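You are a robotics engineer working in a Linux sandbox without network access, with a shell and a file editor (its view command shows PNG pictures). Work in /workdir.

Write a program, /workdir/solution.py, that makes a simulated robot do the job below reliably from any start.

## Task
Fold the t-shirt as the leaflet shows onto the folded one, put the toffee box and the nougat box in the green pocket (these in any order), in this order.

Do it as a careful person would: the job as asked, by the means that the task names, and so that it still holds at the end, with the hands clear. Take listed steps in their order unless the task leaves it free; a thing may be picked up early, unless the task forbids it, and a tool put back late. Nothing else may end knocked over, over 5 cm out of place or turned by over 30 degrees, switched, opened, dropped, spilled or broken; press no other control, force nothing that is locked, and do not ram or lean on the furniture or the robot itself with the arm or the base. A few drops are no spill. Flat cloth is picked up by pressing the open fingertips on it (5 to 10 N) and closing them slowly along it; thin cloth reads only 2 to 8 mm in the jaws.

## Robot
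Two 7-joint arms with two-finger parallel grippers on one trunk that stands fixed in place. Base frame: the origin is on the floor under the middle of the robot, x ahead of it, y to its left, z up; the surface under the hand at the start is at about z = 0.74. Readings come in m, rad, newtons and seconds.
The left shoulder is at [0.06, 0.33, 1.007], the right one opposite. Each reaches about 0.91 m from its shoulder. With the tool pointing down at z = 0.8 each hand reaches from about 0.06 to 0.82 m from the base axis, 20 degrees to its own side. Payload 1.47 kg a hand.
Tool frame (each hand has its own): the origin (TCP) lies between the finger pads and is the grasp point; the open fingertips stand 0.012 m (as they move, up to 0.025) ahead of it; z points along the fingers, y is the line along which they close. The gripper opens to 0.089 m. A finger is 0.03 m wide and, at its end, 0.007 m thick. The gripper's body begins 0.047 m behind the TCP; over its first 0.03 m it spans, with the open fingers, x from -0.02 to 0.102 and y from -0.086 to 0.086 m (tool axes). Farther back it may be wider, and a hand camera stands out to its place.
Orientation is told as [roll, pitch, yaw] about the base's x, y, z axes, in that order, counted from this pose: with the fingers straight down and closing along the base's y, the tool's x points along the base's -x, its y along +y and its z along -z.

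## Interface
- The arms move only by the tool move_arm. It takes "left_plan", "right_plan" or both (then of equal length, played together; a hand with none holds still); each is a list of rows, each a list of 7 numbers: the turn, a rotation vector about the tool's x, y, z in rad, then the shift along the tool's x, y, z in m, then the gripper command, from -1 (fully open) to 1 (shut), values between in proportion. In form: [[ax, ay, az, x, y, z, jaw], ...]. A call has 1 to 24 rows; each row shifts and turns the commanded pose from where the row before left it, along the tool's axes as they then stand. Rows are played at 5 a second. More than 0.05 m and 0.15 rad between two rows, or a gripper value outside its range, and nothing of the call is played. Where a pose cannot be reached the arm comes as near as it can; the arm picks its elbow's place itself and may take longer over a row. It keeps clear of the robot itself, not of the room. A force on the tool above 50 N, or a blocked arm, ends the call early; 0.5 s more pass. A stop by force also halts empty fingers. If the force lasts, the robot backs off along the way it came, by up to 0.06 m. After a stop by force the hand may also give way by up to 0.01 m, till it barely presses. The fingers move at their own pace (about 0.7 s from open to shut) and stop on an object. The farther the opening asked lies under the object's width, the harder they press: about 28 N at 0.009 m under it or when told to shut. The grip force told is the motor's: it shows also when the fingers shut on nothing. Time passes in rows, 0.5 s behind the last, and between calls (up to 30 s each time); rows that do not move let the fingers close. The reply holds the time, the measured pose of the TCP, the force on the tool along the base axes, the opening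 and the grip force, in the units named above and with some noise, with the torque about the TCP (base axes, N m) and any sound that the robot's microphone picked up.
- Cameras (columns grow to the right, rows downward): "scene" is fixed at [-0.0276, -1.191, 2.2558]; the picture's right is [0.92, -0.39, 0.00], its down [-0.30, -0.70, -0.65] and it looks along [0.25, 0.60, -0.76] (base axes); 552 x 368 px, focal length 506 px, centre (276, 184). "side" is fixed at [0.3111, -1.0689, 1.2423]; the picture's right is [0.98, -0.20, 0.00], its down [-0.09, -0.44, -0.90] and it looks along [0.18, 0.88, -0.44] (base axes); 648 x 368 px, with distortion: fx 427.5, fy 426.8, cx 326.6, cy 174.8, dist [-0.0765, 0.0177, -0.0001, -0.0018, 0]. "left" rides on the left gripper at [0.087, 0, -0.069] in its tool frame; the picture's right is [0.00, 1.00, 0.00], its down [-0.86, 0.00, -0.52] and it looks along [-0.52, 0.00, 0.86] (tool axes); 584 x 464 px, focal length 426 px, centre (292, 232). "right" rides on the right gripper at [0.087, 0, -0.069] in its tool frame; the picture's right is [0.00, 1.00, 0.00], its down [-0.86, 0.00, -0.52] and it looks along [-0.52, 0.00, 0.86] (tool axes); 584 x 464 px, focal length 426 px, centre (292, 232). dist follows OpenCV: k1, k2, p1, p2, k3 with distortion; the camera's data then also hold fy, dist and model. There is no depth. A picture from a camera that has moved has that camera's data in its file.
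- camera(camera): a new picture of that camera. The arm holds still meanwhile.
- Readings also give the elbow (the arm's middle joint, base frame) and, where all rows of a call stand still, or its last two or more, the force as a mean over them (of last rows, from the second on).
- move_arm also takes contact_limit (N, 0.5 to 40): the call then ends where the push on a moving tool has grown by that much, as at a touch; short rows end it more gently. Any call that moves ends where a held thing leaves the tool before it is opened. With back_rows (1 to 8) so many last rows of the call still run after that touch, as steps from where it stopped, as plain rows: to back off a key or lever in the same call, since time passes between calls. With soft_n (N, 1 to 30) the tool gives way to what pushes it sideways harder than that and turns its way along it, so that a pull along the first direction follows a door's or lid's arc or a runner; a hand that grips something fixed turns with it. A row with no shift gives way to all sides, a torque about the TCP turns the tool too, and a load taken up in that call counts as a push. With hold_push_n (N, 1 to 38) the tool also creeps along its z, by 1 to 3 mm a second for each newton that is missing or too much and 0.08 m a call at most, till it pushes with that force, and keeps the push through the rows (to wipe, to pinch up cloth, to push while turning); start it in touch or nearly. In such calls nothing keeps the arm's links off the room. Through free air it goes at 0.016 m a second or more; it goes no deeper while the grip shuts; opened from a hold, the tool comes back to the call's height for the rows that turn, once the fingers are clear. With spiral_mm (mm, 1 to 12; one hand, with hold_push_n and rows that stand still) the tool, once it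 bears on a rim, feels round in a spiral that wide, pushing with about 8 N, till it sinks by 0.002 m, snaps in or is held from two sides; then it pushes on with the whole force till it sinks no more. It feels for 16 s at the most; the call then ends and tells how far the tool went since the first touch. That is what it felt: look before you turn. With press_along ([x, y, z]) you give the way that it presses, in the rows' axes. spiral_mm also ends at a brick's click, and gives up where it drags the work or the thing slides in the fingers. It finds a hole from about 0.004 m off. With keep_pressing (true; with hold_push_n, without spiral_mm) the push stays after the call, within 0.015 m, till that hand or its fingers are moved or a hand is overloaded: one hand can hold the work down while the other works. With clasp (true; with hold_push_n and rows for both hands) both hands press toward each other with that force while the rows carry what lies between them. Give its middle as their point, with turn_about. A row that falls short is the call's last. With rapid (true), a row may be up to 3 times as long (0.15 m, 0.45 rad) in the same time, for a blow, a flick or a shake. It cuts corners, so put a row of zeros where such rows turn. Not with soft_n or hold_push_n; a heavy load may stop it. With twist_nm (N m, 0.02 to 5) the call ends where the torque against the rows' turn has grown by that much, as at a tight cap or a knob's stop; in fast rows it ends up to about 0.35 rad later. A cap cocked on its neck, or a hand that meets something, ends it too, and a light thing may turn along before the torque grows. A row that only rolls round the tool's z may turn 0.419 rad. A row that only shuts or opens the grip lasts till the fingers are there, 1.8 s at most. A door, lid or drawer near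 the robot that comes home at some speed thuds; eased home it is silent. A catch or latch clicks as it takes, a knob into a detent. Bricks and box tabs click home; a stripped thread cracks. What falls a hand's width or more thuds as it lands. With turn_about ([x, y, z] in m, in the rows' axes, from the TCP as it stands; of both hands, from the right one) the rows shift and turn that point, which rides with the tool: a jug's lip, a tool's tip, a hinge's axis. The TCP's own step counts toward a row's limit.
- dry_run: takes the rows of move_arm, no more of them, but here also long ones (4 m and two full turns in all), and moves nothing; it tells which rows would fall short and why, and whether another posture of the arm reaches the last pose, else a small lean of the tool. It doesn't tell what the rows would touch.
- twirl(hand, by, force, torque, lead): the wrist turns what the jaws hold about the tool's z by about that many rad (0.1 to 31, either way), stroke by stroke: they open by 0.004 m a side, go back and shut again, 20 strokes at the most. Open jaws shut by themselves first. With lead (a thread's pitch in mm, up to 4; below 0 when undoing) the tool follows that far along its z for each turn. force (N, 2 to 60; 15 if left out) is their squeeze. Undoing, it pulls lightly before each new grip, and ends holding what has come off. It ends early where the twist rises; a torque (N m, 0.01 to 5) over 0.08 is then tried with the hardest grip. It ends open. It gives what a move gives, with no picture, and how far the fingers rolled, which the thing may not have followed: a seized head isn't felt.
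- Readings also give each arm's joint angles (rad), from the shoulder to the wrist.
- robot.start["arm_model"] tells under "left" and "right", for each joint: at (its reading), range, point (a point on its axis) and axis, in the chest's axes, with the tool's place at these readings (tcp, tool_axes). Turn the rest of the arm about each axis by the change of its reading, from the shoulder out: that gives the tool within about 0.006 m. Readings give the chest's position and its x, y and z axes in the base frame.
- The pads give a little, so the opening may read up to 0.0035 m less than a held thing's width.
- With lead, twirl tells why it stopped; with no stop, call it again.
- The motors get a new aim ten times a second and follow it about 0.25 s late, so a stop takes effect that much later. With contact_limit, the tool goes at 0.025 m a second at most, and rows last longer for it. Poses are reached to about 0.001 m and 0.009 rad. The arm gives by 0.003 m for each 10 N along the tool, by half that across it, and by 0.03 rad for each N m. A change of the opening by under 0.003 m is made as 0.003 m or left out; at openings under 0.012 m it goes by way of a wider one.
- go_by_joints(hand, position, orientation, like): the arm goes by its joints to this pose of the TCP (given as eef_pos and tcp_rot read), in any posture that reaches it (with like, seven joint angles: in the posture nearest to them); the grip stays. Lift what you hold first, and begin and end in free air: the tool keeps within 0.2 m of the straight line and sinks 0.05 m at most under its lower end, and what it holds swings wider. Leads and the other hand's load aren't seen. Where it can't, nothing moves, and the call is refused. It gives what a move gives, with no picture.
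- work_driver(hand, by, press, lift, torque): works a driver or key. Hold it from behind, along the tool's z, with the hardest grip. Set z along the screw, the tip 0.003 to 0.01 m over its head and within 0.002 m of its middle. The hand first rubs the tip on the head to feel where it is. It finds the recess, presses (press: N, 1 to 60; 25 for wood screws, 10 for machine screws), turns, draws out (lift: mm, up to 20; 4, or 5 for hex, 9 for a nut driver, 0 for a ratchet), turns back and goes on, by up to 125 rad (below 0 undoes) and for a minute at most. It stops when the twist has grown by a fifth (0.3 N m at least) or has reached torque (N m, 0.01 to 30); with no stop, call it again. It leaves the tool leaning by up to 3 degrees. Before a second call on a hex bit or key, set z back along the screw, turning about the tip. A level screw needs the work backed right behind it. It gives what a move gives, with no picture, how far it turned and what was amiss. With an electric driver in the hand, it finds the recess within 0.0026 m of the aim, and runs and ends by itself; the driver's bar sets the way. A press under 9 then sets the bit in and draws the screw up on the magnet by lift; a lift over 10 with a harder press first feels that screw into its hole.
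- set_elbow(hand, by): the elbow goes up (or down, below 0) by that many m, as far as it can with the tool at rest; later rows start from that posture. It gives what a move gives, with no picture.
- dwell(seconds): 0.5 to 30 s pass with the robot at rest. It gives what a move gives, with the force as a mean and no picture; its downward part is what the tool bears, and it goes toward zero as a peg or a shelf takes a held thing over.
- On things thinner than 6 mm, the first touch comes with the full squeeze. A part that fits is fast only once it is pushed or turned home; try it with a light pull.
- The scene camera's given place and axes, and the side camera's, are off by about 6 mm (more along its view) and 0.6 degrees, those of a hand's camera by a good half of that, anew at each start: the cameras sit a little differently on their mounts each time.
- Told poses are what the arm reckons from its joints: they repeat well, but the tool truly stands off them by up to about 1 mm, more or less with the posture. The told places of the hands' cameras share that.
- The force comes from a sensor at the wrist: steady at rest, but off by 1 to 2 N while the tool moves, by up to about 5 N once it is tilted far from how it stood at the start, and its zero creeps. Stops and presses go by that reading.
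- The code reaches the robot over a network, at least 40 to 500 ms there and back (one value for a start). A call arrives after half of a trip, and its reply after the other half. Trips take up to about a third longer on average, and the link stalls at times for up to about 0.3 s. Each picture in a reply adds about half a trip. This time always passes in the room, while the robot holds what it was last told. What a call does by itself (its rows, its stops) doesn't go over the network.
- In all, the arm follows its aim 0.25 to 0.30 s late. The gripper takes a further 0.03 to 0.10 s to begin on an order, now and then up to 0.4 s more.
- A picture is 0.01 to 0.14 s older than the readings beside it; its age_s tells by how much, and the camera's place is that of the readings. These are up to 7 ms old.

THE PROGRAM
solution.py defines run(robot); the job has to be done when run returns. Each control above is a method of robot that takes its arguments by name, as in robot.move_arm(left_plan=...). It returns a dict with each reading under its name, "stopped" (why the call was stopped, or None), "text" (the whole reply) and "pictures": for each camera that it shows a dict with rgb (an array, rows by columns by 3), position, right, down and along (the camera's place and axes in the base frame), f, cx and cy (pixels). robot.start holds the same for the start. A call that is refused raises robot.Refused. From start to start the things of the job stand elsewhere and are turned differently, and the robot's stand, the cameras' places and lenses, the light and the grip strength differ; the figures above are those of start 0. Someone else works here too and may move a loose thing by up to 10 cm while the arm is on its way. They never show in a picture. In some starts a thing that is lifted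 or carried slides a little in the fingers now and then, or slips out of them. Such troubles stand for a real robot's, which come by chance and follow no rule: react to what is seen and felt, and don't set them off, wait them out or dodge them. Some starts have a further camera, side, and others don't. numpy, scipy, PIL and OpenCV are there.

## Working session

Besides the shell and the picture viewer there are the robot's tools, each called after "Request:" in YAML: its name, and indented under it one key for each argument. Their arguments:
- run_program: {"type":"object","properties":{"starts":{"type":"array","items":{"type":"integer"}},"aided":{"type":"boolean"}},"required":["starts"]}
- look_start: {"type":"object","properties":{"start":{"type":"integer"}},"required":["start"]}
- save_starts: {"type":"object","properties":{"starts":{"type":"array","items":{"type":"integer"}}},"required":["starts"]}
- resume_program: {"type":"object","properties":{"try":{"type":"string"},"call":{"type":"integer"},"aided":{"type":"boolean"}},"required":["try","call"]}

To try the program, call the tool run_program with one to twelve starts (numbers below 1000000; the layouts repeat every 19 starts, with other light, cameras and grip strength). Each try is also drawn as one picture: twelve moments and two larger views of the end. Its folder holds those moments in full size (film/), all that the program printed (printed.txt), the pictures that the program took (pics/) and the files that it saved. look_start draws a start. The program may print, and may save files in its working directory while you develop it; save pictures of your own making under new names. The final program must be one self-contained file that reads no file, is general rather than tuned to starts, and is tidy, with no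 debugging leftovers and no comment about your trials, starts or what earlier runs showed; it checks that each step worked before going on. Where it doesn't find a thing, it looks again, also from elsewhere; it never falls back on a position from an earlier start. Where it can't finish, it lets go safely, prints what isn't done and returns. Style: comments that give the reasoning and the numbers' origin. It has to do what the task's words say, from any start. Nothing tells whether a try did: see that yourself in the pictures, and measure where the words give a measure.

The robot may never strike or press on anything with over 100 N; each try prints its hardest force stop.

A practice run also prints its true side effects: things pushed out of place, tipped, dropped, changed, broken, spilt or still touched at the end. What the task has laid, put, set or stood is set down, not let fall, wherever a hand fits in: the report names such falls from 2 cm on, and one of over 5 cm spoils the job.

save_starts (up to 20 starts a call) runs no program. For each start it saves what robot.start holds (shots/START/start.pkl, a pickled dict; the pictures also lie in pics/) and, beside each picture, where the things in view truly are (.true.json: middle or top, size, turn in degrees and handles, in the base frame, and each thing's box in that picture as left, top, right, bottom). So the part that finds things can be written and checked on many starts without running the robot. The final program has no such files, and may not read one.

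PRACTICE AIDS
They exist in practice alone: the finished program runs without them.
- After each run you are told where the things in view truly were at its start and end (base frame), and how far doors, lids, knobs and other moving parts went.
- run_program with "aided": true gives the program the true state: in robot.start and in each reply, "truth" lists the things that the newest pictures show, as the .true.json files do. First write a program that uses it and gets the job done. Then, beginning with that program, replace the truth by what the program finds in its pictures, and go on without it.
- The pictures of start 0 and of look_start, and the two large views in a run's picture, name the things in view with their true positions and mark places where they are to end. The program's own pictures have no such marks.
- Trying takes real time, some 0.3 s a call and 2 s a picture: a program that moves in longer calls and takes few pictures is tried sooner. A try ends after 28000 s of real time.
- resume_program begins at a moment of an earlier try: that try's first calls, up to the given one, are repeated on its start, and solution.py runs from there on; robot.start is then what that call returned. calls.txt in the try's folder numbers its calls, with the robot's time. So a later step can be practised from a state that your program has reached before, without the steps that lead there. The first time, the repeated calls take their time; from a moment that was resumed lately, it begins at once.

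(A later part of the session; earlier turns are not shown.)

```bash
cd /workdir && sed -n 420,800p solution.py
```

```text
def face_down(arms, shirt):
    """Leaflet step 1, and the first side of step 2. Returns where the shirt then lies.

    Both hands pinch up a ridge along the left fold line and lift the shirt by it. Laid down toward
    the right, it comes to lie face down, with the side beyond the ridge folded in on top.
    """
    shirt.align(nearest_angle(shirt.long_angle, 0, 90), HANDS, 0.03, 0.22)         # by the sides below the sleeves
    gap = 0.052                                     # a ridge half as high fills the pads, and takes both layers
    line = shirt.middle + WIDTH / 2 + 0.007         # the bend of the fold takes up 7 mm
    hem, top = (shirt.edge(side, line - 0.015, line + 0.015) for side in ('near', 'far'))
    spot = {'left': top - 0.021, 'right': hem + 0.017}      # whole fingers on the cloth, at the line's ends
    grips = {hand: pose(hand, shirt.world(spot[hand], line), TABLE + 0.004, YAW[hand] + shirt.angle,
                        gap=gap, toward=shirt.u) for hand in HANDS}
    hover_over(arms, grips, shirt, 0.004)
    pinch(arms, grips)

    def ridge(y, height, lean=0, lag=0, twist=0, opening=0.):
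        """Up high, the right hand leans aside and lags, so that the left forearm can pass it."""
        z = TABLE + 0.004 + height
        return {'left': pose('left', (x + spot['left'] - hem, y), z, twist, gap=opening),
                'right': pose('right', (x + spot['right'] - hem, y - lag), z, 180, (0, lean), opening)}

    # It is laid a little to the right of where it lay: the boxes are on the left, the tray on the right.
    # The farther ahead it is, the less far to the right the left arm reaches.
    x, y = shirt.world(hem, shirt.middle)
    goal = float(np.clip(-0.03 + 0.7 * max(x - 0.25, 0), y - 0.065, y - 0.04))
    hang = line - shirt.b.min() - gap / 2           # the far sleeve hangs this far below the hands
    start, end = y + WIDTH / 2, goal - WIDTH / 2 + gap / 2
    touch = end + hang + 0.04                       # 0.04 to spare: the last of the way pulls it smooth
    arms.move(ridge(start, 0.03), ridge(start - 0.02, 0.08, 10), ridge(start - 0.04, 0.2, 30),
              ridge(start - 0.02, hang + 0.03, 45, 0.03, 10), ridge(touch + 0.02, hang + 0.03, 55, 0.07, 20), step=0.04)
    arms.move(ridge(touch, hang, 55, 0.06, 18), ridge(touch - 0.10, hang - 0.09, 48, 0.03, 8),
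              ridge(touch - 0.20, hang - 0.18, 38), ridge(end + 0.06, 0.04, 10), ridge(end + 0.03, 0.015, 5),
              ridge(end, 0.01), step=0.03)
    arms.move(*(ridge(end - on, height, opening=0.03) for on, height in ((0, 0.01), (0.025, 0.015), (0.035, 0.08))))
    park_left(arms, 10)
    return np.array([x + LENGTH / 2, goal + 0.06])


def second_side(arms, shirt):
    """The rest of leaflet step 2: sleeve tip (left hand) and hem corner (right) swing over the second fold line.

    If one of them has come back out after a first go, it is folded in alone.
    """
    shirt.align(0., ('right',), 0.05, 0.38)
    side = shirt.edge('left', shirt.near + 0.015, shirt.near + 0.05)
    hem = shirt.edge('near', side - 0.04, side - 0.01)
    cuff = shirt.b[shirt.a > hem + LENGTH / 2].max()
    cuff_along = float(np.median(shirt.a[(shirt.b > cuff - 0.004) & (shirt.a > hem + LENGTH / 2)]))
    line = shirt.right + WIDTH + 0.017              # the swing rolls the fold inward by that much
    which = [hand for hand, outermost in zip(HANDS, (cuff, side)) if outermost > line + 0.01]
    if not which:
        raise Trouble('the first side has come open')
    # The cuff runs 25 degrees off the side. Both fingertips must come down on the sleeve: one that starts
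    # beside it slips into its mouth, and stays hooked there. At the hem the side is closed.
    gap = {'left': 0.034, 'right': 0.038}
    sleeve = np.array([cuff_along, cuff]) - 0.02 * unit(25) - (gap['left'] / 2 + FINGER) * unit(115)
    spot = {'left': sleeve, 'right': (hem + 0.014, side - 0.011)}
    # Each lands as far inside the line as it lay outside; a doubled-back sleeve reaches farther than it seems.
    landing = {'left': max(sleeve[1] - line, 0.1), 'right': spot['right'][1] - line + 0.014}

    def hands(angle, further=0., lift=0., opening=dict.fromkeys(HANDS, 0.), toward=None):
        """On an arc about the fold line, flattened by a fifth so that it doesn't lift the rest."""
        share = angle / 180
        key = {}
        for hand in which:
            a, b = spot[hand]
            radius = b - line + share * (landing[hand] - b + line)
            across = line + radius * unit(angle)[0] - further * (0.05 if hand == 'left' else 0.035)
            height = 0.8 * radius * unit(angle)[1] + (0.01 if hand == 'left' else 0.014) * share + lift
            yaw, lean = (25 - 50 * share, 0) if hand == 'left' else (180, 15 * share)
            key[hand] = pose(hand, shirt.world(a, across), TABLE + 0.004 + height, yaw + shirt.angle,
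                             lean * shirt.v, opening[hand], toward)
        return key

    grips = hands(0, opening=gap, toward=shirt.u)
    hover_over(arms, grips, shirt, 0.008)
    pinch(arms, grips)
    arms.move(*(hands(angle) for angle in (25, 50, 70, 90, 110, 130, 150, 165, 180)), step=0.03)
    # The pinch leaves the edge standing; the rear fingers brush it flat as they go on.
    wide = {'left': 0.035, 'right': 0.03}
    arms.move(hands(180, 0, 0, wide), hands(180, 1, 0, wide), step=0.02)
    arms.move(hands(180, 1, 0.08, wide))
    park_left(arms, 10)
    return shirt.world(hem + LENGTH / 2, line - WIDTH / 2)


def end_at_the_grips(cloth, end):
    """How far along the 'near' or 'far' end lies, at the left and at the right hand's place."""
    return np.array([cloth.edge(end, b - 0.015, b + 0.015) for b in (cloth.middle + CORNER, cloth.middle - CORNER)])


def at_an_end(cloth, along, height, lean, gap=0.):
    """Both hands near the corners of an end of the strip or packet, their fingers closing along it.

    The cameras point outward, and the hands lean 4 degrees apart so that the wrists clear each other.
    """
    return {hand: pose(hand, cloth.world(a, cloth.middle + SIDE[hand] * CORNER), TABLE + 0.004 + height,
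                       SIDE[hand] * 270 + cloth.angle, lean * cloth.u - SIDE[hand] * 4 * cloth.v, gap)
            for hand, a in zip(HANDS, along)}


def leave_an_end(arms, cloth):
    arms.move({'left': pose('left', (0.42, 0.35), HIGH, 180, gap=0.04),
               'right': pose('right', (0.45, cloth.centre[1] - 0.1), 0.95, 135, gap=0.04)})


def hem_to_collar(arms, strip):
    """Leaflet step 3: both hands take the hem near its corners and lay it on the collar."""
    strip.align(0., HANDS, 0.05, 0.38)
    gap, bite = 0.032, 0.024                        # the bite lies under the inner finger; the outer is on the table
    hem = end_at_the_grips(strip, 'near')

    def hands(a, height, lean=0, opening=0.):
        return at_an_end(strip, hem + a, height, lean, opening)

    arms.get_ready(270, 90)
    arms.move(hands(0.14, 0.19, 0, gap), hands(bite - gap / 2, 0.08, 8, gap))
    check_still_there(arms, strip, 0.012)
    pinch(arms, hands(bite - gap / 2, 0.002, 8, gap))
    # The hem goes right up to the collar's tips, since turning the packet over draws it back by 0.02.
    end = strip.far - hem.mean() - bite - 0.002
    # Rising as far as they advance, and sinking likewise, the hands neither drag the rest nor leave slack.
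    arms.move(hands(0.025, 0.035), hands(0.09, 0.12), hands(0.18, 0.195), step=0.035)
    arms.move(hands(end - 0.14, 0.17), hands(end - 0.07, 0.11, 5), hands(end - 0.025, 0.06, 12),
              hands(end, 0.02, 20), step=0.025)
    # The pinch leaves the hem curled back; the rear fingers brush it flat as they go on. Leaning back
    # keeps the grippers off the leaflet, which stands right behind the collar.
    arms.move(hands(end, 0.018, 20, 0.04), hands(end + 0.05, 0.018, 20, 0.04), step=0.015)
    arms.move(hands(end + 0.01, 0.10, 10, 0.04))
    leave_an_end(arms, strip)
    return strip.world(strip.far - LENGTH / 4, strip.middle)


def slide(arms, start, goal, yaw, turn=0., floor=TABLE):
    """Open fingertips, pressed on with 4 N, take all layers of the packet along over what it lies on."""
    def at(share, height=0.):
        return pose('right', start + share * (goal - start), floor + 0.008 + height, yaw + share * turn, gap=0.07)

    tip, axes, gap = at(0, 0.12)
    arms.move({'right': (tip, attitude((yaw + 180) / 2), gap)}, *({'right': at(0, height)} for height in (0.05, 0.02, 0)))
    arms.press('right', 4, STILL, STILL, STILL, STILL)
    height = arms.aim['right'][0][2] - at(0)[0][2]
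    arms.press('right', 4, at(0.5, height), at(1, height))
    arms.move({'right': arms.shifted('right', [0, 0, 0.06])}, may_stop=True)    # leaving the cloth may count as a loss
    arms.move({'right': pose('right', goal, 0.9, (yaw + turn + 180) / 2, gap=0.07)})


def turn_round(arms, packet, by):
    """Turns the packet on the table. Rolled over toward the robot, it must start with its collar that way."""
    start = packet.world((packet.near + packet.far) / 2, packet.middle)
    goal = np.array([min(start[0], 0.48), start[1]])        # in easy reach, its corners clear of the leaflet
    if beyond_reach('right', np.array([*start, TABLE]), DOWN):
        # Too far for an upright hand: a slanted one first draws it near, fingers side by side.
        outward = away('right', start)
        halfway = start - 0.15 * outward
        slide(arms, start, halfway, 180 + np.degrees(np.arctan2(outward[1], outward[0])))
        return halfway, 0
    turn = by * 1.05                                # the cloth twists, and lags the fingers by a twentieth
    slide(arms, start, goal, 180 - turn / 2, turn)
    return goal, by


def front_up(arms, packet, table_edge):
    """Leaflet step 4: taken by its fold, the packet is rolled over toward the robot.

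    Hanging free, the hem's flaps would spring open. So the hands stay low, and the bend that runs
    through the packet keeps them shut.
    """
    gap, bite = 0.043, 0.032                        # deeper than at the hem: the fold is thick and round
    grip = end_at_the_grips(packet, 'far') - bite + gap / 2
    arms.get_ready(270, 90)
    arms.move(at_an_end(packet, grip - 0.08, 0.19, 0, gap), at_an_end(packet, grip, 0.08, -10, gap))
    check_still_there(arms, packet, 0.03)
    pinch(arms, at_an_end(packet, grip, 0.002, -10, gap))
    # The fold travels twice the packet's length, so first the packet is drawn away to make room.
    start = max(grip.mean() + 0.01, (table_edge + LENGTH - packet.middle * packet.v[0]) / packet.u[0])

    def hands(way, height, lean, opening=0.):
        return at_an_end(packet, grip - grip.mean() + start - way, height, lean, opening)

    arms.move(at_an_end(packet, grip + 0.005, 0.01, 0), hands(0, 0.01, 10), step=0.03)
    # From 0.35 on it is an arc about the collar. That pulls the packet taut while it is still off the
    # table; any later, and its weight would trap the collar's tips beneath it.
    arc = ((0.08, 0.095), (0.18, 0.13), (0.28, 0.15), (0.35, 0.14), (0.395, 0.09), (0.42, 0.04), (0.43, 0.012))
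    arms.move(hands(0.02, 0.04, 10), *(hands(way, height, 5) for way, height in arc), step=0.03)
    arms.move(hands(0.43, 0.012, 5, 0.04), hands(0.45, 0.025, 0, 0.04), step=0.015)
    arms.move(hands(0.43, 0.11, -5, 0.04))
    leave_an_end(arms, packet)
    return packet.world(start - 0.35, packet.middle)


class SideGrip:
    """Both hands at the packet's sides, a third of the way down from the collar, where its two halves overlap."""

    def __init__(self, packet):
        self.packet = packet
        self.along = packet.far - 0.072
        self.hang = self.along - packet.near                                # what hangs below the hands
        self.past_middle = self.along - (packet.near + packet.far) / 2
        self.edges = {hand: packet.edge(hand, self.along - 0.015, self.along + 0.015) - packet.middle for hand in HANDS}
        self.inset = None                                                   # from the edges to the shut fingers

    def at(self, place, along, z, lean, inset, gap=0., shift=0., hands=HANDS):
        """The key pose over a place (the packet's own, or the pile), the hands leaning inward by (left, right)."""
        leans = dict(zip(HANDS, np.broadcast_to(lean, 2)))
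        return {hand: (np.array([*(place.world(along, place.middle + self.edges[hand] - SIDE[hand] * inset) + shift), z]),
                       attitude(180 + place.angle, -SIDE[hand] * leans[hand] * place.v), gap) for hand in hands}


def take_by_the_sides(arms, packet):
    """The inner fingers pin the packet; the outer ones, slanted down to the table, scoop up both its halves."""
    grip = SideGrip(packet)
    gap, bite, lean = 0.056, 0.046, 19              # the slant puts the inner finger 0.018 higher, on the packet
    cos, sin = unit(lean)
    low = TABLE + 0.004 + gap / 2 * sin
    arms.get_ready(180, 180)
    arms.move(grip.at(packet, grip.along, 0.95, lean, -0.06, gap),
              grip.at(packet, grip.along, low + 0.08, lean, bite - gap / 2, gap))
    check_still_there(arms, packet, 0.03)
    pinch(arms, grip.at(packet, grip.along, low, lean, bite - gap / 2, gap),
          {hand: [*(-SIDE[hand] * cos * packet.v), -sin / 2] for hand in HANDS})
    insets = [SIDE[hand] * (packet.middle + grip.edges[hand] - arms.measured(hand)[0][:2] @ packet.v) for hand in HANDS]
    grip.inset = np.mean(insets) - 0.002            # a little tension between the hands
    return grip


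def onto_pile(arms, grip, pile):
    """Carries the packet over, hanging, and lays it on the pile with its fold first."""
    packet, hang, inset = grip.packet, grip.hang, grip.inset
    end = (pile.near + pile.far) / 2 + grip.past_middle
    # The left arm reaches over the tray only with a flat hand. If 50 degrees won't do, the packet is laid
    # short, and the right hand draws it the rest of the way, along the line through its middle.
    draw = grip.past_middle * pile.u + (grip.edges['right'] + inset) * pile.v
    draw /= np.linalg.norm(draw)
    choices = [((slant, 45), -short * draw) for short in np.arange(0, 0.1, 0.005) for slant in (35, 40, 45, 50)]
    lean, shift = min(choices, key=lambda choice: max(FARTHEST - 0.01, stretch(
        'left', *grip.at(pile, end, PILE + 0.025, choice[0], inset, shift=choice[1])['left'][:2])))

    def over(back, height):
        return grip.at(pile, end - back, PILE + height, lean, inset, shift=shift)

    arms.move(grip.at(packet, grip.along - 0.005, TABLE + 0.04, 30, inset),
              grip.at(packet, grip.along - 0.01, TABLE + hang + 0.05, lean, inset), step=0.03)
    check_held(arms)
    arms.move(over(hang - 0.04, hang + 0.025), step=0.03)
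    check_held(arms)
    arms.move(over(hang - 0.045, hang - 0.015), over(0.04, 0.07), over(0.012, 0.04), over(0, 0.024), step=0.02)
    for hand, aside in (('left', shift), ('right', -0.1 * shift)):          # the cloth trails the hand by a tenth
        # Opened, the lower finger slips out from under the edge, and stays above the tray's rim.
        way = ((0.024, inset, 0.), (0.024, inset, 0.026), (0.024, inset, 0.026), (0.032, -0.02, 0.026))
        arms.move(*(grip.at(pile, end, PILE + height, lean, inward, gap, aside, [hand]) for height, inward, gap in way),
                  step=0.012)
        arms.move(grip.at(pile, end, PILE + 0.1, lean, -0.04, 0.026, aside, [hand]))
    arms.move({'left': arms.shifted('left', [-0.03, 0.3, 0.1])})


def pat_down(arms, pile):
    """The grips leave the folds bulging; light presses crease them flat. Returns the thickness that they feel."""
    def at(a, b, height):
        return {'right': pose('right', pile.centre + pile.world(a, b), PILE + height, 180 + pile.angle, gap=0.025)}

    felt = []
    arms.move(at(0, 0, 0.12))
    for a in (-0.085, -0.035, 0.015, 0.06):         # from the fold to the collar, the fingers' spots side by side
        for b in (0, 0.06, -0.06):
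            arms.move(at(a, b, 0.06), at(a, b, 0.035), may_stop=True)
            arms.move(at(a, b, 0), step=0.01, contact_limit=4, may_stop=True)
            felt.append(arms.measured('right')[0][2] - at(a, b, 0)['right'][0][2])
            arms.move(at(a, b, 0.06), may_stop=True)
    arms.move(at(0, 0, 0.12), may_stop=True)
    return np.median(felt)


def overhangs(arms, pile):
    """Shirt and pile have one outline: what it has gained on a side is the shirt's overhang there.

    Returns that outline, and the overhangs at its far, near, left and right side.
    """
    both = find_cloth(arms, pile.centre, 0.48, 0.033)
    both.turn_to(pile.angle)
    left, right = (SIDE[side] * (both.edge(side, pile.near + 0.03, pile.far - 0.04) - getattr(pile, side)) for side in HANDS)
    return both, (both.a.max() - pile.far, pile.near - both.a.min(), left, right)


def square_up(arms, pile):
    """Neatens the shirt on the pile, and tells whether it then lies within the 0.025 that is allowed."""
    arms.move({'left': pose('left', (0.42, 0.4), HIGH, 180, gap=OPEN)}, may_stop=True)
    both, (far, near, left, right) = overhangs(arms, pile)
    if max(far, near, left, right) > 0.02:          # sliding can wrinkle it, so less is left alone
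        middle = cells(both.logo).mean(0) if shows_front(both) else both.centre
        slide(arms, middle, middle - 0.7 * pile.world(far - near, left - right), 180 + pile.angle, floor=PILE)
    if pat_down(arms, pile) < 0.004:                # the two look alike, but pressed, a folded shirt is 0.01 thick
        raise Trouble('the shirt is not on the pile')
    both, sides = overhangs(arms, pile)
    return shows_front(both) and max(sides) < 0.025


def shows_front(packet):
    """The white print on the chest is 0.11 across."""
    return packet.logo.sum() * CELL ** 2 > 0.004


def align_packet(packet, expected=0.):
    """Turns a folded shirt's axes along it, the way nearest to the expected one."""
    lengthwise = packet.long - packet.short > 0.015                         # else either side may be the long one
    packet.align(nearest_angle(packet.long_angle, expected, 180 if lengthwise else 90), HANDS, 0.03, 0.17)
    return packet


def fold_shirt(arms):
    """Looks at the shirt and does the step that its outline calls for, till it lies on the pile. Returns the pile."""
    where, height, thickness = np.array([0.48, 0.]), 0.6, 0.003            # the first look: the middle of the table
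    collar = 0.                                     # where the collar points
    table_edge = pile = None
    mishaps = 0
    for _ in range(14):
        cloth = find_cloth(arms, where, height, thickness)
        where = cloth.centre
        table_edge = table_edge or cloth.points[:, 0].min()                 # the table reaches at least to the hem
        try:
            if cloth.long > 0.3:
                cloth.turn_to(nearest_angle(cloth.long_angle, 0, 90))
                if abs(np.ptp(cloth.a) - LENGTH) > 0.05:
                    break
                span = np.ptp(cloth.b)
                step = face_down if span > SPAN - 0.06 else second_side if span > WIDTH + 0.04 else hem_to_collar
                where = step(arms, cloth)
                height, thickness = (0.46, 0.013) if step is hem_to_collar else (0.55, 0.005)
            elif shows_front(cloth):
                pile = align_packet(find_cloth(arms, (0.42, -0.45), 0.5, 0.02))     # looked for on the right
                onto_pile(arms, take_by_the_sides(arms, align_packet(cloth)), pile)
                return pile
            else:
                packet = align_packet(cloth, collar)
                by = (180 - packet.angle + 90) % 360 - 90                   # till the collar points at the robot
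                if abs(by) > 15:
                    where, turned = turn_round(arms, packet, by)
                    collar = packet.angle + turned
                else:
                    where = front_up(arms, align_packet(packet), table_edge)
        except Trouble:
            mishaps += 1
            if mishaps > 3:
                raise
            arrived = pile and np.linalg.norm(arms.aim['right'][0][:2] - pile.centre) < 0.15
            arms.let_go()
            arms.get_ready(10, 180)
            if arrived:
                return pile
    raise Trouble('the shirt lies in a shape that no step of the leaflet starts from')


# --------------------------------------------------------------------------------------- the boxes

POCKET = np.array([0.24, 0.068])            # inner length and width
FLOOR, RIM = TABLE + 0.004, TABLE + 0.028   # of the tray
GRIP = TABLE + 0.007                        # fingertips on a box: both boxes are about 0.02 high
LIFT = 0.046                                # a carried box clears the rim by 0.018, and has not far to fall
RELAY = (0.48, 0.02)                        # the shirt has left the table free here, and both arms reach it


def pocket_in(picture):
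    """The pocket's floor, if it is in full view. Its greenness is 0.10 to 0.13, the table's 0.03 to 0.045."""
    rgb, seen = from_above(picture, FLOOR)
    for patch in patches(greenness(rgb) > 0.075, seen, 0.008):
        if not len(patch.cut) and abs(patch.long - POCKET[0]) < 0.04 and abs(patch.short - POCKET[1]) < 0.02:
            patch.turn_to(nearest_angle(patch.long_angle, 90))
            return patch
    return None


def find_pocket(arms, pile):
    """The pocket lies beyond the pile. The mean of two views from opposite sides is free of the camera's offset."""
    where = pile.centre + 0.18 * pile.u
    views = []
    for yaw in (90, 270):
        arms.move({'right': pose('right', where - 0.05 * pile.u, HIGH, 180, gap=OPEN)}, may_stop=True)
        for height in (0.33, 0.5):
            view = pocket_in(look_down(arms, 'right', where, height, yaw))
```

```bash
cd /workdir && sed -n 800,1045p solution.py; ls runs | tail -30; python3 -c "
import random
random.seed(45)
for l in (4,6,9,10,11,14,16,13,7,15,8,12):
    print(l, 19*random.randint(200,400)+l)"
```

```text
            view = pocket_in(look_down(arms, 'right', where, height, yaw))
            if view:
                views.append(view)
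                where = view.centre
                break
    if not views:
        raise Trouble('the green pocket is not in view')
    arms.move({'right': pose('right', where - 0.1 * pile.u, HIGH, 180, gap=OPEN)}, may_stop=True)
    pocket = views[0]
    pocket.centre = np.mean([view.centre for view in views], 0)
    pocket.turn_to(np.mean([view.angle for view in views]))
    return pocket


def boxes_in(picture, pocket, longest=0.11):
    """Box-sized things in the picture. White is less green than the table by 0.05, yellow is yellower by 0.2."""
    rgb, seen = from_above(picture, TABLE + 0.015)
    green, yellow = greenness(rgb), yellowness(rgb)
    along, across = (np.add.outer((GRID_X - pocket.centre[0]) * axis[0], (GRID_Y - pocket.centre[1]) * axis[1])
                     for axis in (pocket.u, pocket.v))
    in_tray = (np.abs(along) < POCKET[0] / 2 + 0.015) & (across > -POCKET[1] / 2) & (across < 0.32)
    table = seen & ~in_tray
    table &= np.abs(green - np.percentile(green[table], 80)) < 0.025
    other = (green < np.median(green[table]) - 0.028) | (yellow > np.median(yellow[table]) + 0.08)
    other |= rgb.min(-1) > (np.median(rgb[table][:, 1]) + 255) / 2              # glare on a glossy top
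    other &= ~(in_tray & (across > POCKET[1] / 2 - 0.006))                      # the part with the shirts
    other = cv2.morphologyEx(other.astype(np.uint8), cv2.MORPH_CLOSE, np.ones((3, 3), np.uint8))
    other = cv2.morphologyEx(other, cv2.MORPH_OPEN, cv2.getStructuringElement(cv2.MORPH_ELLIPSE, (15, 15)))  # rims go
    # The boxes measure 0.07 x 0.036 and 0.08 x 0.032. A slanted view adds their sides, a tilt shortens them.
    return [box for box in patches(other > 0, seen, 0.001) if not len(box.cut)
            and 0.052 < box.long < longest and 0.017 < box.short < 0.06 and box.area > 0.7 * box.long * box.short]


def inside(points, pocket, allowance=0.012):
    """The allowance is for the camera's offset, and for the rim, which joins a box that touches it."""
    offsets = (points - pocket.centre) @ np.array([pocket.u, pocket.v]).T
    return bool(np.all(np.abs(offsets) < POCKET / 2 + allowance))


def loose_boxes(picture, pocket):
    return [box for box in boxes_in(picture, pocket) if not inside(box.points, pocket)]


def make_room(arms, hand):
    """Takes the other hand out of this one's way."""
    other = 'right' if hand == 'left' else 'left'
    place = (0.42, 0.5 * SIDE[other])
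    if np.linalg.norm(arms.aim[other][0] - [*place, HIGH]) > 0.02:
        arms.move({other: (np.array([*place, HIGH]), None, OPEN)}, may_stop=True)
        arms.unwind(other, place, 180)


def find_box(arms, pocket, last_seen):
    """A box outside the pocket, searched for from one place after another; of two, the one on the right."""
    views = [(0.48, 0.3), (0.64, 0.3), (0.33, 0.3), (0.48, 0.55), (0.48, 0.), (0.64, 0.), (0.33, 0.), (0.55, -0.25)]
    for xy in views if last_seen is None else [np.clip(last_seen, (0.33, -0.6), (0.7, 0.6)), *views]:
        hand = 'left' if xy[1] > 0.1 else 'right'
        make_room(arms, hand)
        found = loose_boxes(look_down(arms, hand, xy, 0.5), pocket)
        if found:
            return min(found, key=lambda box: box.centre[1])
    raise Trouble('a box is not in view')


def box_slant(hand, box):
    """The least slant (along the box, across it) with which the hand reaches it; across would tip it."""
    slants = sorted(((along, across) for along in range(-40, 41, 5) for across in range(-20, 21, 5)),
                    key=lambda slant: abs(slant[0]) + 3 * abs(slant[1]))
    return min(slants, key=lambda slant: max(
        beyond_reach(hand, np.array([*box.centre, z]), attitude(box.angle, slant[0] * box.u + slant[1] * box.v))
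        for z in (GRIP, GRIP + 0.12)))


def hover_over_box(arms, hand, box, pocket):
    """Follows the box till it is seen right under the hand: someone may move it while the arm is on its way."""
    box.turn_to(nearest_angle(box.long_angle, 180))
    above = 0.07
    for _ in range(5):
        along, across = box_slant(hand, box)
        axes = attitude(box.angle, along * box.u + across * box.v)
        arms.move(*({hand: (np.array([*box.centre, GRIP + z]), axes, OPEN)} for z in (0.12, above)), may_stop=True)
        found = loose_boxes(arms.picture(hand), pocket)
        if found:
            before, box = box, min(found, key=lambda other: np.linalg.norm(other.centre - box.centre))
            box.turn_to(nearest_angle(box.long_angle, before.angle))
            if np.linalg.norm(box.centre - before.centre) < 0.012 and abs(box.angle - before.angle) < 6:
                return box
        elif above < 0.2:
            above = 0.2                             # a wider view, with the lamp's glare elsewhere
        else:
            break
    raise Trouble('the box is no longer there')


def check_box_held(arms, hand):
    if not 0.015 < arms.gap(hand) < 0.045:
        raise Trouble('the box is not in the fingers')


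class Hold:
    """How a hand has gripped a box: its yaw, its slant along the box, and the fingertips' height."""

    def __init__(self, hand, yaw, slant, z):
        self.hand, self.yaw, self.slant, self.z = hand, yaw, slant, z

    def at(self, xy, lift, yaw):
        """The key pose that has the box level, and this much above the table."""
        return {self.hand: (np.array([*xy, self.z + lift]), attitude(yaw, self.slant * unit(yaw)), 0.)}


def take_box(arms, hand, box, pocket):
    """Grips the box across its width and lifts it."""
    make_room(arms, hand)
    box = hover_over_box(arms, hand, box, pocket)
    along, across = box_slant(hand, box)
    axes = attitude(box.angle, along * box.u + across * box.v)
    by_tray = inside(box.centre, pocket, 0.05)
    gap = 0.05 if by_tray else 0.066                # with the fingers' own 0.014, 0.05 still fits the pocket
    low = GRIP + 0.015 * abs(axes[2, 0]) + gap / 2 * abs(axes[2, 1])
    arms.move({hand: (np.array([*box.centre, low + 0.045]), axes, gap)})
    arms.move({hand: (np.array([*box.centre, low]), axes, gap)}, step=0.01, contact_limit=5, may_stop=True)
    if arms.aim[hand][0][2] > low + 0.005:
        if not by_tray:
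            raise Trouble('a finger came down on the box')
        arms.move({hand: arms.shifted(hand, [0, 0, 0.003])})       # off the rim, against which the box leans
    arms.move({hand: (None, None, 0.04)}, {hand: (None, None, 0.)})
    check_box_held(arms, hand)
    hold = Hold(hand, box.angle, along, arms.aim[hand][0][2])
    arms.move({hand: arms.shifted(hand, [0, 0, LIFT])}, step=0.025)
    return hold


def set_down(arms, hold, places, yaw, floor):
    """Lowers the box till it touches, opens just enough to free it, and rises.

    A touch 0.02 too soon is the rim or the other box: it has slid in the fingers, so the next place is tried.
    """
    hand = hold.hand
    for place in places:
        arms.move(hold.at(arms.aim[hand][0][:2], LIFT, yaw), hold.at(place, LIFT, yaw), step=0.03)
        check_box_held(arms, hand)
        arms.move(hold.at(place, floor - TABLE - 0.003, yaw), step=0.008, contact_limit=3, may_stop=True)
        if arms.aim[hand][0][2] - hold.z < floor - TABLE + 0.013:
            break
    arms.move({hand: (None, None, max(arms.gap(hand) + 0.009, 0.03))})     # the pads read up to 0.0035 too little
    arms.move({hand: arms.shifted(hand, [0, 0, 0.04])}, step=0.02, may_stop=True)
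    arms.move({hand: arms.shifted(hand, [0, 0, 0.08])}, may_stop=True)


def look_into(arms, pocket):
    """The boxes whose middles are in the pocket, from right to left, each with its ends along the pocket."""
    make_room(arms, 'right')
    picture = look_down(arms, 'right', pocket.centre, 0.4)
    floor = pocket_in(picture)
    if floor and np.linalg.norm(floor.centre - pocket.centre) > 0.015:         # the tray has been moved
        pocket.centre = floor.centre
        pocket.turn_to(floor.angle)
    found = [box for box in boxes_in(picture, pocket, 0.18) if inside(box.centre, pocket, -0.004)]
    for box in found:
        along = (box.points - pocket.centre) @ pocket.u
        box.ends = along.min(), along.max()
    return sorted(found, key=lambda box: box.ends)


def widest_space(box):
    """The longer stretch of the pocket that this box leaves free."""
    return max((-POCKET[0] / 2, box.ends[0]), (box.ends[1], POCKET[0] / 2), key=lambda ends: ends[1] - ends[0])


def nudge(arms, pocket, start, end, z):
    """Shut fingertips push to the right along the pocket, their leading side from start to end."""
    def at(along, above=0.):
        return {'right': pose('right', pocket.centre + (along + 0.015) * pocket.u, z + above, pocket.angle)}

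    arms.move(at(start, 0.16), at(start, 0.04))
    arms.move(at(start), at(end), step=0.01, contact_limit=4, may_stop=True)
    arms.move({'right': arms.shifted('right', [0, 0, 0.12])}, may_stop=True)


def stowed_boxes(arms, pocket):
    """The boxes in the pocket. One that has slipped there is first pushed off the rim, or out of the next one's way."""
    found = look_into(arms, pocket)
    if found and found[-1].ends[1] > POCKET[0] / 2 - 0.002:
        nudge(arms, pocket, found[-1].ends[1] + 0.015, POCKET[0] / 2 - 0.012, RIM + 0.003)
        found = look_into(arms, pocket)
    if len(found) == 1 and found[0].long < 0.11 and np.ptp(widest_space(found[0])) < 0.105:
        nudge(arms, pocket, found[0].ends[1] + 0.012, -0.015, FLOOR + 0.006)
        found = look_into(arms, pocket)
    return [box for box in found if inside(box.points, pocket)]


def into_pocket(arms, hold, pocket, stowed):
    """The box comes in over the pocket's left end, and goes to the right half or to the space that is left."""
    along = np.mean(widest_space(stowed[0])) if stowed else -0.058
    entry = pocket.centre + 0.2 * pocket.u
    here = arms.aim['right'][0][:2]
    way = []
    if (here - entry) @ pocket.u > 0:
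        way = [((here + entry) / 2, (hold.yaw + pocket.angle) / 2), (entry, pocket.angle)]
    places = [pocket.centre + (along + aside) * pocket.u for aside in (0, 0.02, -0.02, 0)]
    arms.move(*(hold.at(xy, LIFT, yaw) for xy, yaw in [*way, (places[0], pocket.angle)]), step=0.035)
    set_down(arms, hold, places, pocket.angle, FLOOR)


def stow_boxes(arms, pile):
    """One box after the other. What the right arm can't reach, the left one first sets down nearer."""
    pocket = find_pocket(arms, pile)
    stowed, last_seen = [], None
    for _ in range(20):
        box = find_box(arms, pocket, last_seen)
        reached = stretch('right', np.array([*box.centre, GRIP]), DOWN) < FARTHEST - 0.04
        hand = 'right' if reached or box.centre[1] < RELAY[1] else 'left'
        try:
            hold = take_box(arms, hand, box, pocket)
            if hand == 'right':
                into_pocket(arms, hold, pocket, stowed)
            else:
                set_down(arms, hold, [RELAY], hold.yaw, TABLE)
            last_seen = arms.aim[hand][0][:2]
        except Trouble as trouble:
            last_seen = arms.aim[hand][0][:2]
            arms.let_go()
        if inside(last_seen, pocket, 0.1):
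            before, stowed = len(stowed), stowed_boxes(arms, pocket)
            if sum(1 if box.long < 0.11 else 2 for box in stowed) >= 2:        # end to end, two look like one
                return
            if len(stowed) > before:
                last_seen = None
    raise Trouble('a box would not go into the pocket')


def run(robot):
    arms = Arms(robot)
    undone = ['the t-shirt does not lie neatly folded on the other', 'the boxes are not both in the green pocket']
    try:
        arms.get_ready(10, 180)
        pile = fold_shirt(arms)
        if square_up(arms, pile):
            del undone[0]
        stow_boxes(arms, pile)
        del undone[-1]
    except (Trouble, robot.Refused) as trouble:
        print('Stopped:', trouble)
        arms.let_go()
    for item in undone:
        print('Not done:', item)
031_start16
031_start17
031_start18
031_start2
031_start7
031_start8
032_start0
033_start0
034_start0
035_start0
036_start0
037_start2
038_start0
039_start0
040_start0
041_start0
042_start0
043_start0
044_start1007
044_start1274
044_start1351
044_start1694
044_start1848
044_start1926
044_start2155
044_start2425
044_start2502
044_start2846
044_start2886
044_start3115
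4 5115
6 5820
9 6165
10 5045
11 4191
14 5277
16 5450
13 3908
7 4149
15 6152
8 3846
12 4363
```

```bash
cd /workdir && cat final.sh && grep -n "as trouble" src/*.py && grep -n "#DBG" src/*.py | head -40; grep -c "left the tool" runs/044_*/calls.txt
```

```text
#!/bin/sh
cd /workdir/src && cat a_core.py b_vision.py c_steps.py d_boxes.py | grep -v '#DBG' > ../solution.py && python3 -m py_compile ../solution.py
src/d_boxes.py:253:        except Trouble as trouble:
src/d_boxes.py:276:    except (Trouble, robot.Refused) as trouble:
src/x1.py:92:    except (Trouble, robot.Refused) as trouble:
src/x2.py:17:    except (Trouble, robot.Refused) as trouble:
src/a_core.py:103:        self.truth = reply.get('truth')  #DBG
src/a_core.py:138:        show(self, stages[0])  #DBG
src/a_core.py:185:            log('REFUSED')  #DBG
src/a_core.py:187:        show(self, [hand])  #DBG
src/b_vision.py:151:                cloth.picture = pictures[-1]  #DBG
src/b_vision.py:167:    log('still', ((gained & seen).sum(), (lost & seen).sum()))  #DBG
src/c_steps.py:60:    log('shirt', shirt.angle, shirt.world(hem, shirt.middle), 'width', shirt.left - shirt.right, 'top', top - hem)  #DBG
src/c_steps.py:100:    log('half', shirt.angle, shirt.world(hem, shirt.right), 'side', side - shirt.right, 'cuff', cuff - shirt.right, cuff_along - hem)  #DBG
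src/c_steps.py:131:    log('swung', arms.gap('left'))  #DBG
src/c_steps.py:165:    log('strip', strip.angle, strip.world(strip.near, strip.middle), 'widths', [round(strip.edge('left', strip.near + t, strip.near + t + .04) - strip.edge('right', strip.near + t, strip.near + t + .04), 3) for t in (.02, .12, .22, .3, .37)], 'max %.3f len %.3f' % (np.ptp(strip.b), strip.far - strip.near))  #DBG
src/c_steps.py:292:    log('lay', round(inset, 3), lean, shift)  #DBG
src/c_steps.py:326:    log('felt', np.array(felt))  #DBG
src/c_steps.py:338:    tr(arms, 'final'); snap(arms, 'final', both.picture)  #DBG
src/c_steps.py:339:    log('overhang', np.array([left, right, both.a.max() - pile.far, pile.near - both.a.min()]), 'w %.3f l %.3f' % (np.ptp(both.b), np.ptp(both.a)))  #DBG
src/c_steps.py:365:    log('packet', round(packet.angle, 1), packet.world((packet.near + packet.far) / 2, packet.middle), 'w %.3f maxw %.3f maxl %.3f' % (packet.left - packet.right, np.ptp(packet.b), np.ptp(packet.a)), 'logo', cells(packet.logo).mean(0) if packet.logo.sum() > 2000 else None)  #DBG
src/c_steps.py:386:                tr(arms, step.__name__); snap(arms, step.__name__, cloth.picture)  #DBG
src/c_steps.py:390:                tr(arms, 'flipped'); snap(arms, 'flipped', cloth.picture)  #DBG
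src/c_steps.py:397:                tr(arms, 'packet'); snap(arms, 'packet' if abs(by) > 15 else 'turned', cloth.picture)  #DBG
src/c_steps.py:404:            log('MISHAP', sys.exc_info()[1])  #DBG
src/d_boxes.py:30:            log('pocket', view and (view.centre, view.long, view.short, view.angle)); tr(arms, 'pocket', 'green pocket')  #DBG
src/d_boxes.py:89:        log('survey', xy, [(b.centre, round(b.long, 3), round(b.short, 3)) for b in found])  #DBG
src/d_boxes.py:113:        log('hover', hand, box.centre, round(box.angle), along, across, [(b.centre, round(b.long, 3), round(b.short, 3), round(b.angle)) for b in found]); trb(arms)  #DBG
src/d_boxes.py:174:        log('set down', hand, 'short by %.4f' % (arms.aim[hand][0][2] - hold.z - floor + TABLE), (arms.reading['stopped'] or '')[:70])  #DBG
src/d_boxes.py:194:    snap(arms, 'stowed', picture); log('stowed', [(np.array(b.ends), round((b.centre - pocket.centre) @ pocket.v, 3), round(b.short, 3)) for b in found]); trb(arms)  #DBG
src/d_boxes.py:254:            log('MISHAP', trouble)  #DBG
src/d_boxes.py:277:        log('TROUBLE', trouble)  #DBG
runs/044_start1007/calls.txt:0
runs/044_start1274/calls.txt:0
runs/044_start1351/calls.txt:0
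runs/044_start1694/calls.txt:0
runs/044_start1848/calls.txt:0
runs/044_start1926/calls.txt:0
runs/044_start2155/calls.txt:0
runs/044_start2425/calls.txt:0
runs/044_start2502/calls.txt:0
runs/044_start2846/calls.txt:0
runs/044_start2886/calls.txt:0
runs/044_start3115/calls.txt:0
```

```bash
cd /workdir && sed -i '253s/except Trouble as trouble:/except Trouble:/' src/d_boxes.py && sed -i "254s/log('MISHAP', trouble)/log('MISHAP', sys.exc_info()[1])/" src/d_boxes.py && ./final.sh && diff old/r044/solution.py solution.py; head -5 runs/044_start1007/calls.txt | cut -c1-300; cat runs/044_*/calls.txt | grep -o "stopped.*" | cut -c1-60 | sort | uniq -c | sort -rn | head
```

```text
1019c1019
<         except Trouble as trouble:
---
>         except Trouble:
1 2.0 s move_arm
2 6.5 s go_by_joints
3 8.1 s go_by_joints
4 10.4 s move_arm
5 10.4 s camera
```

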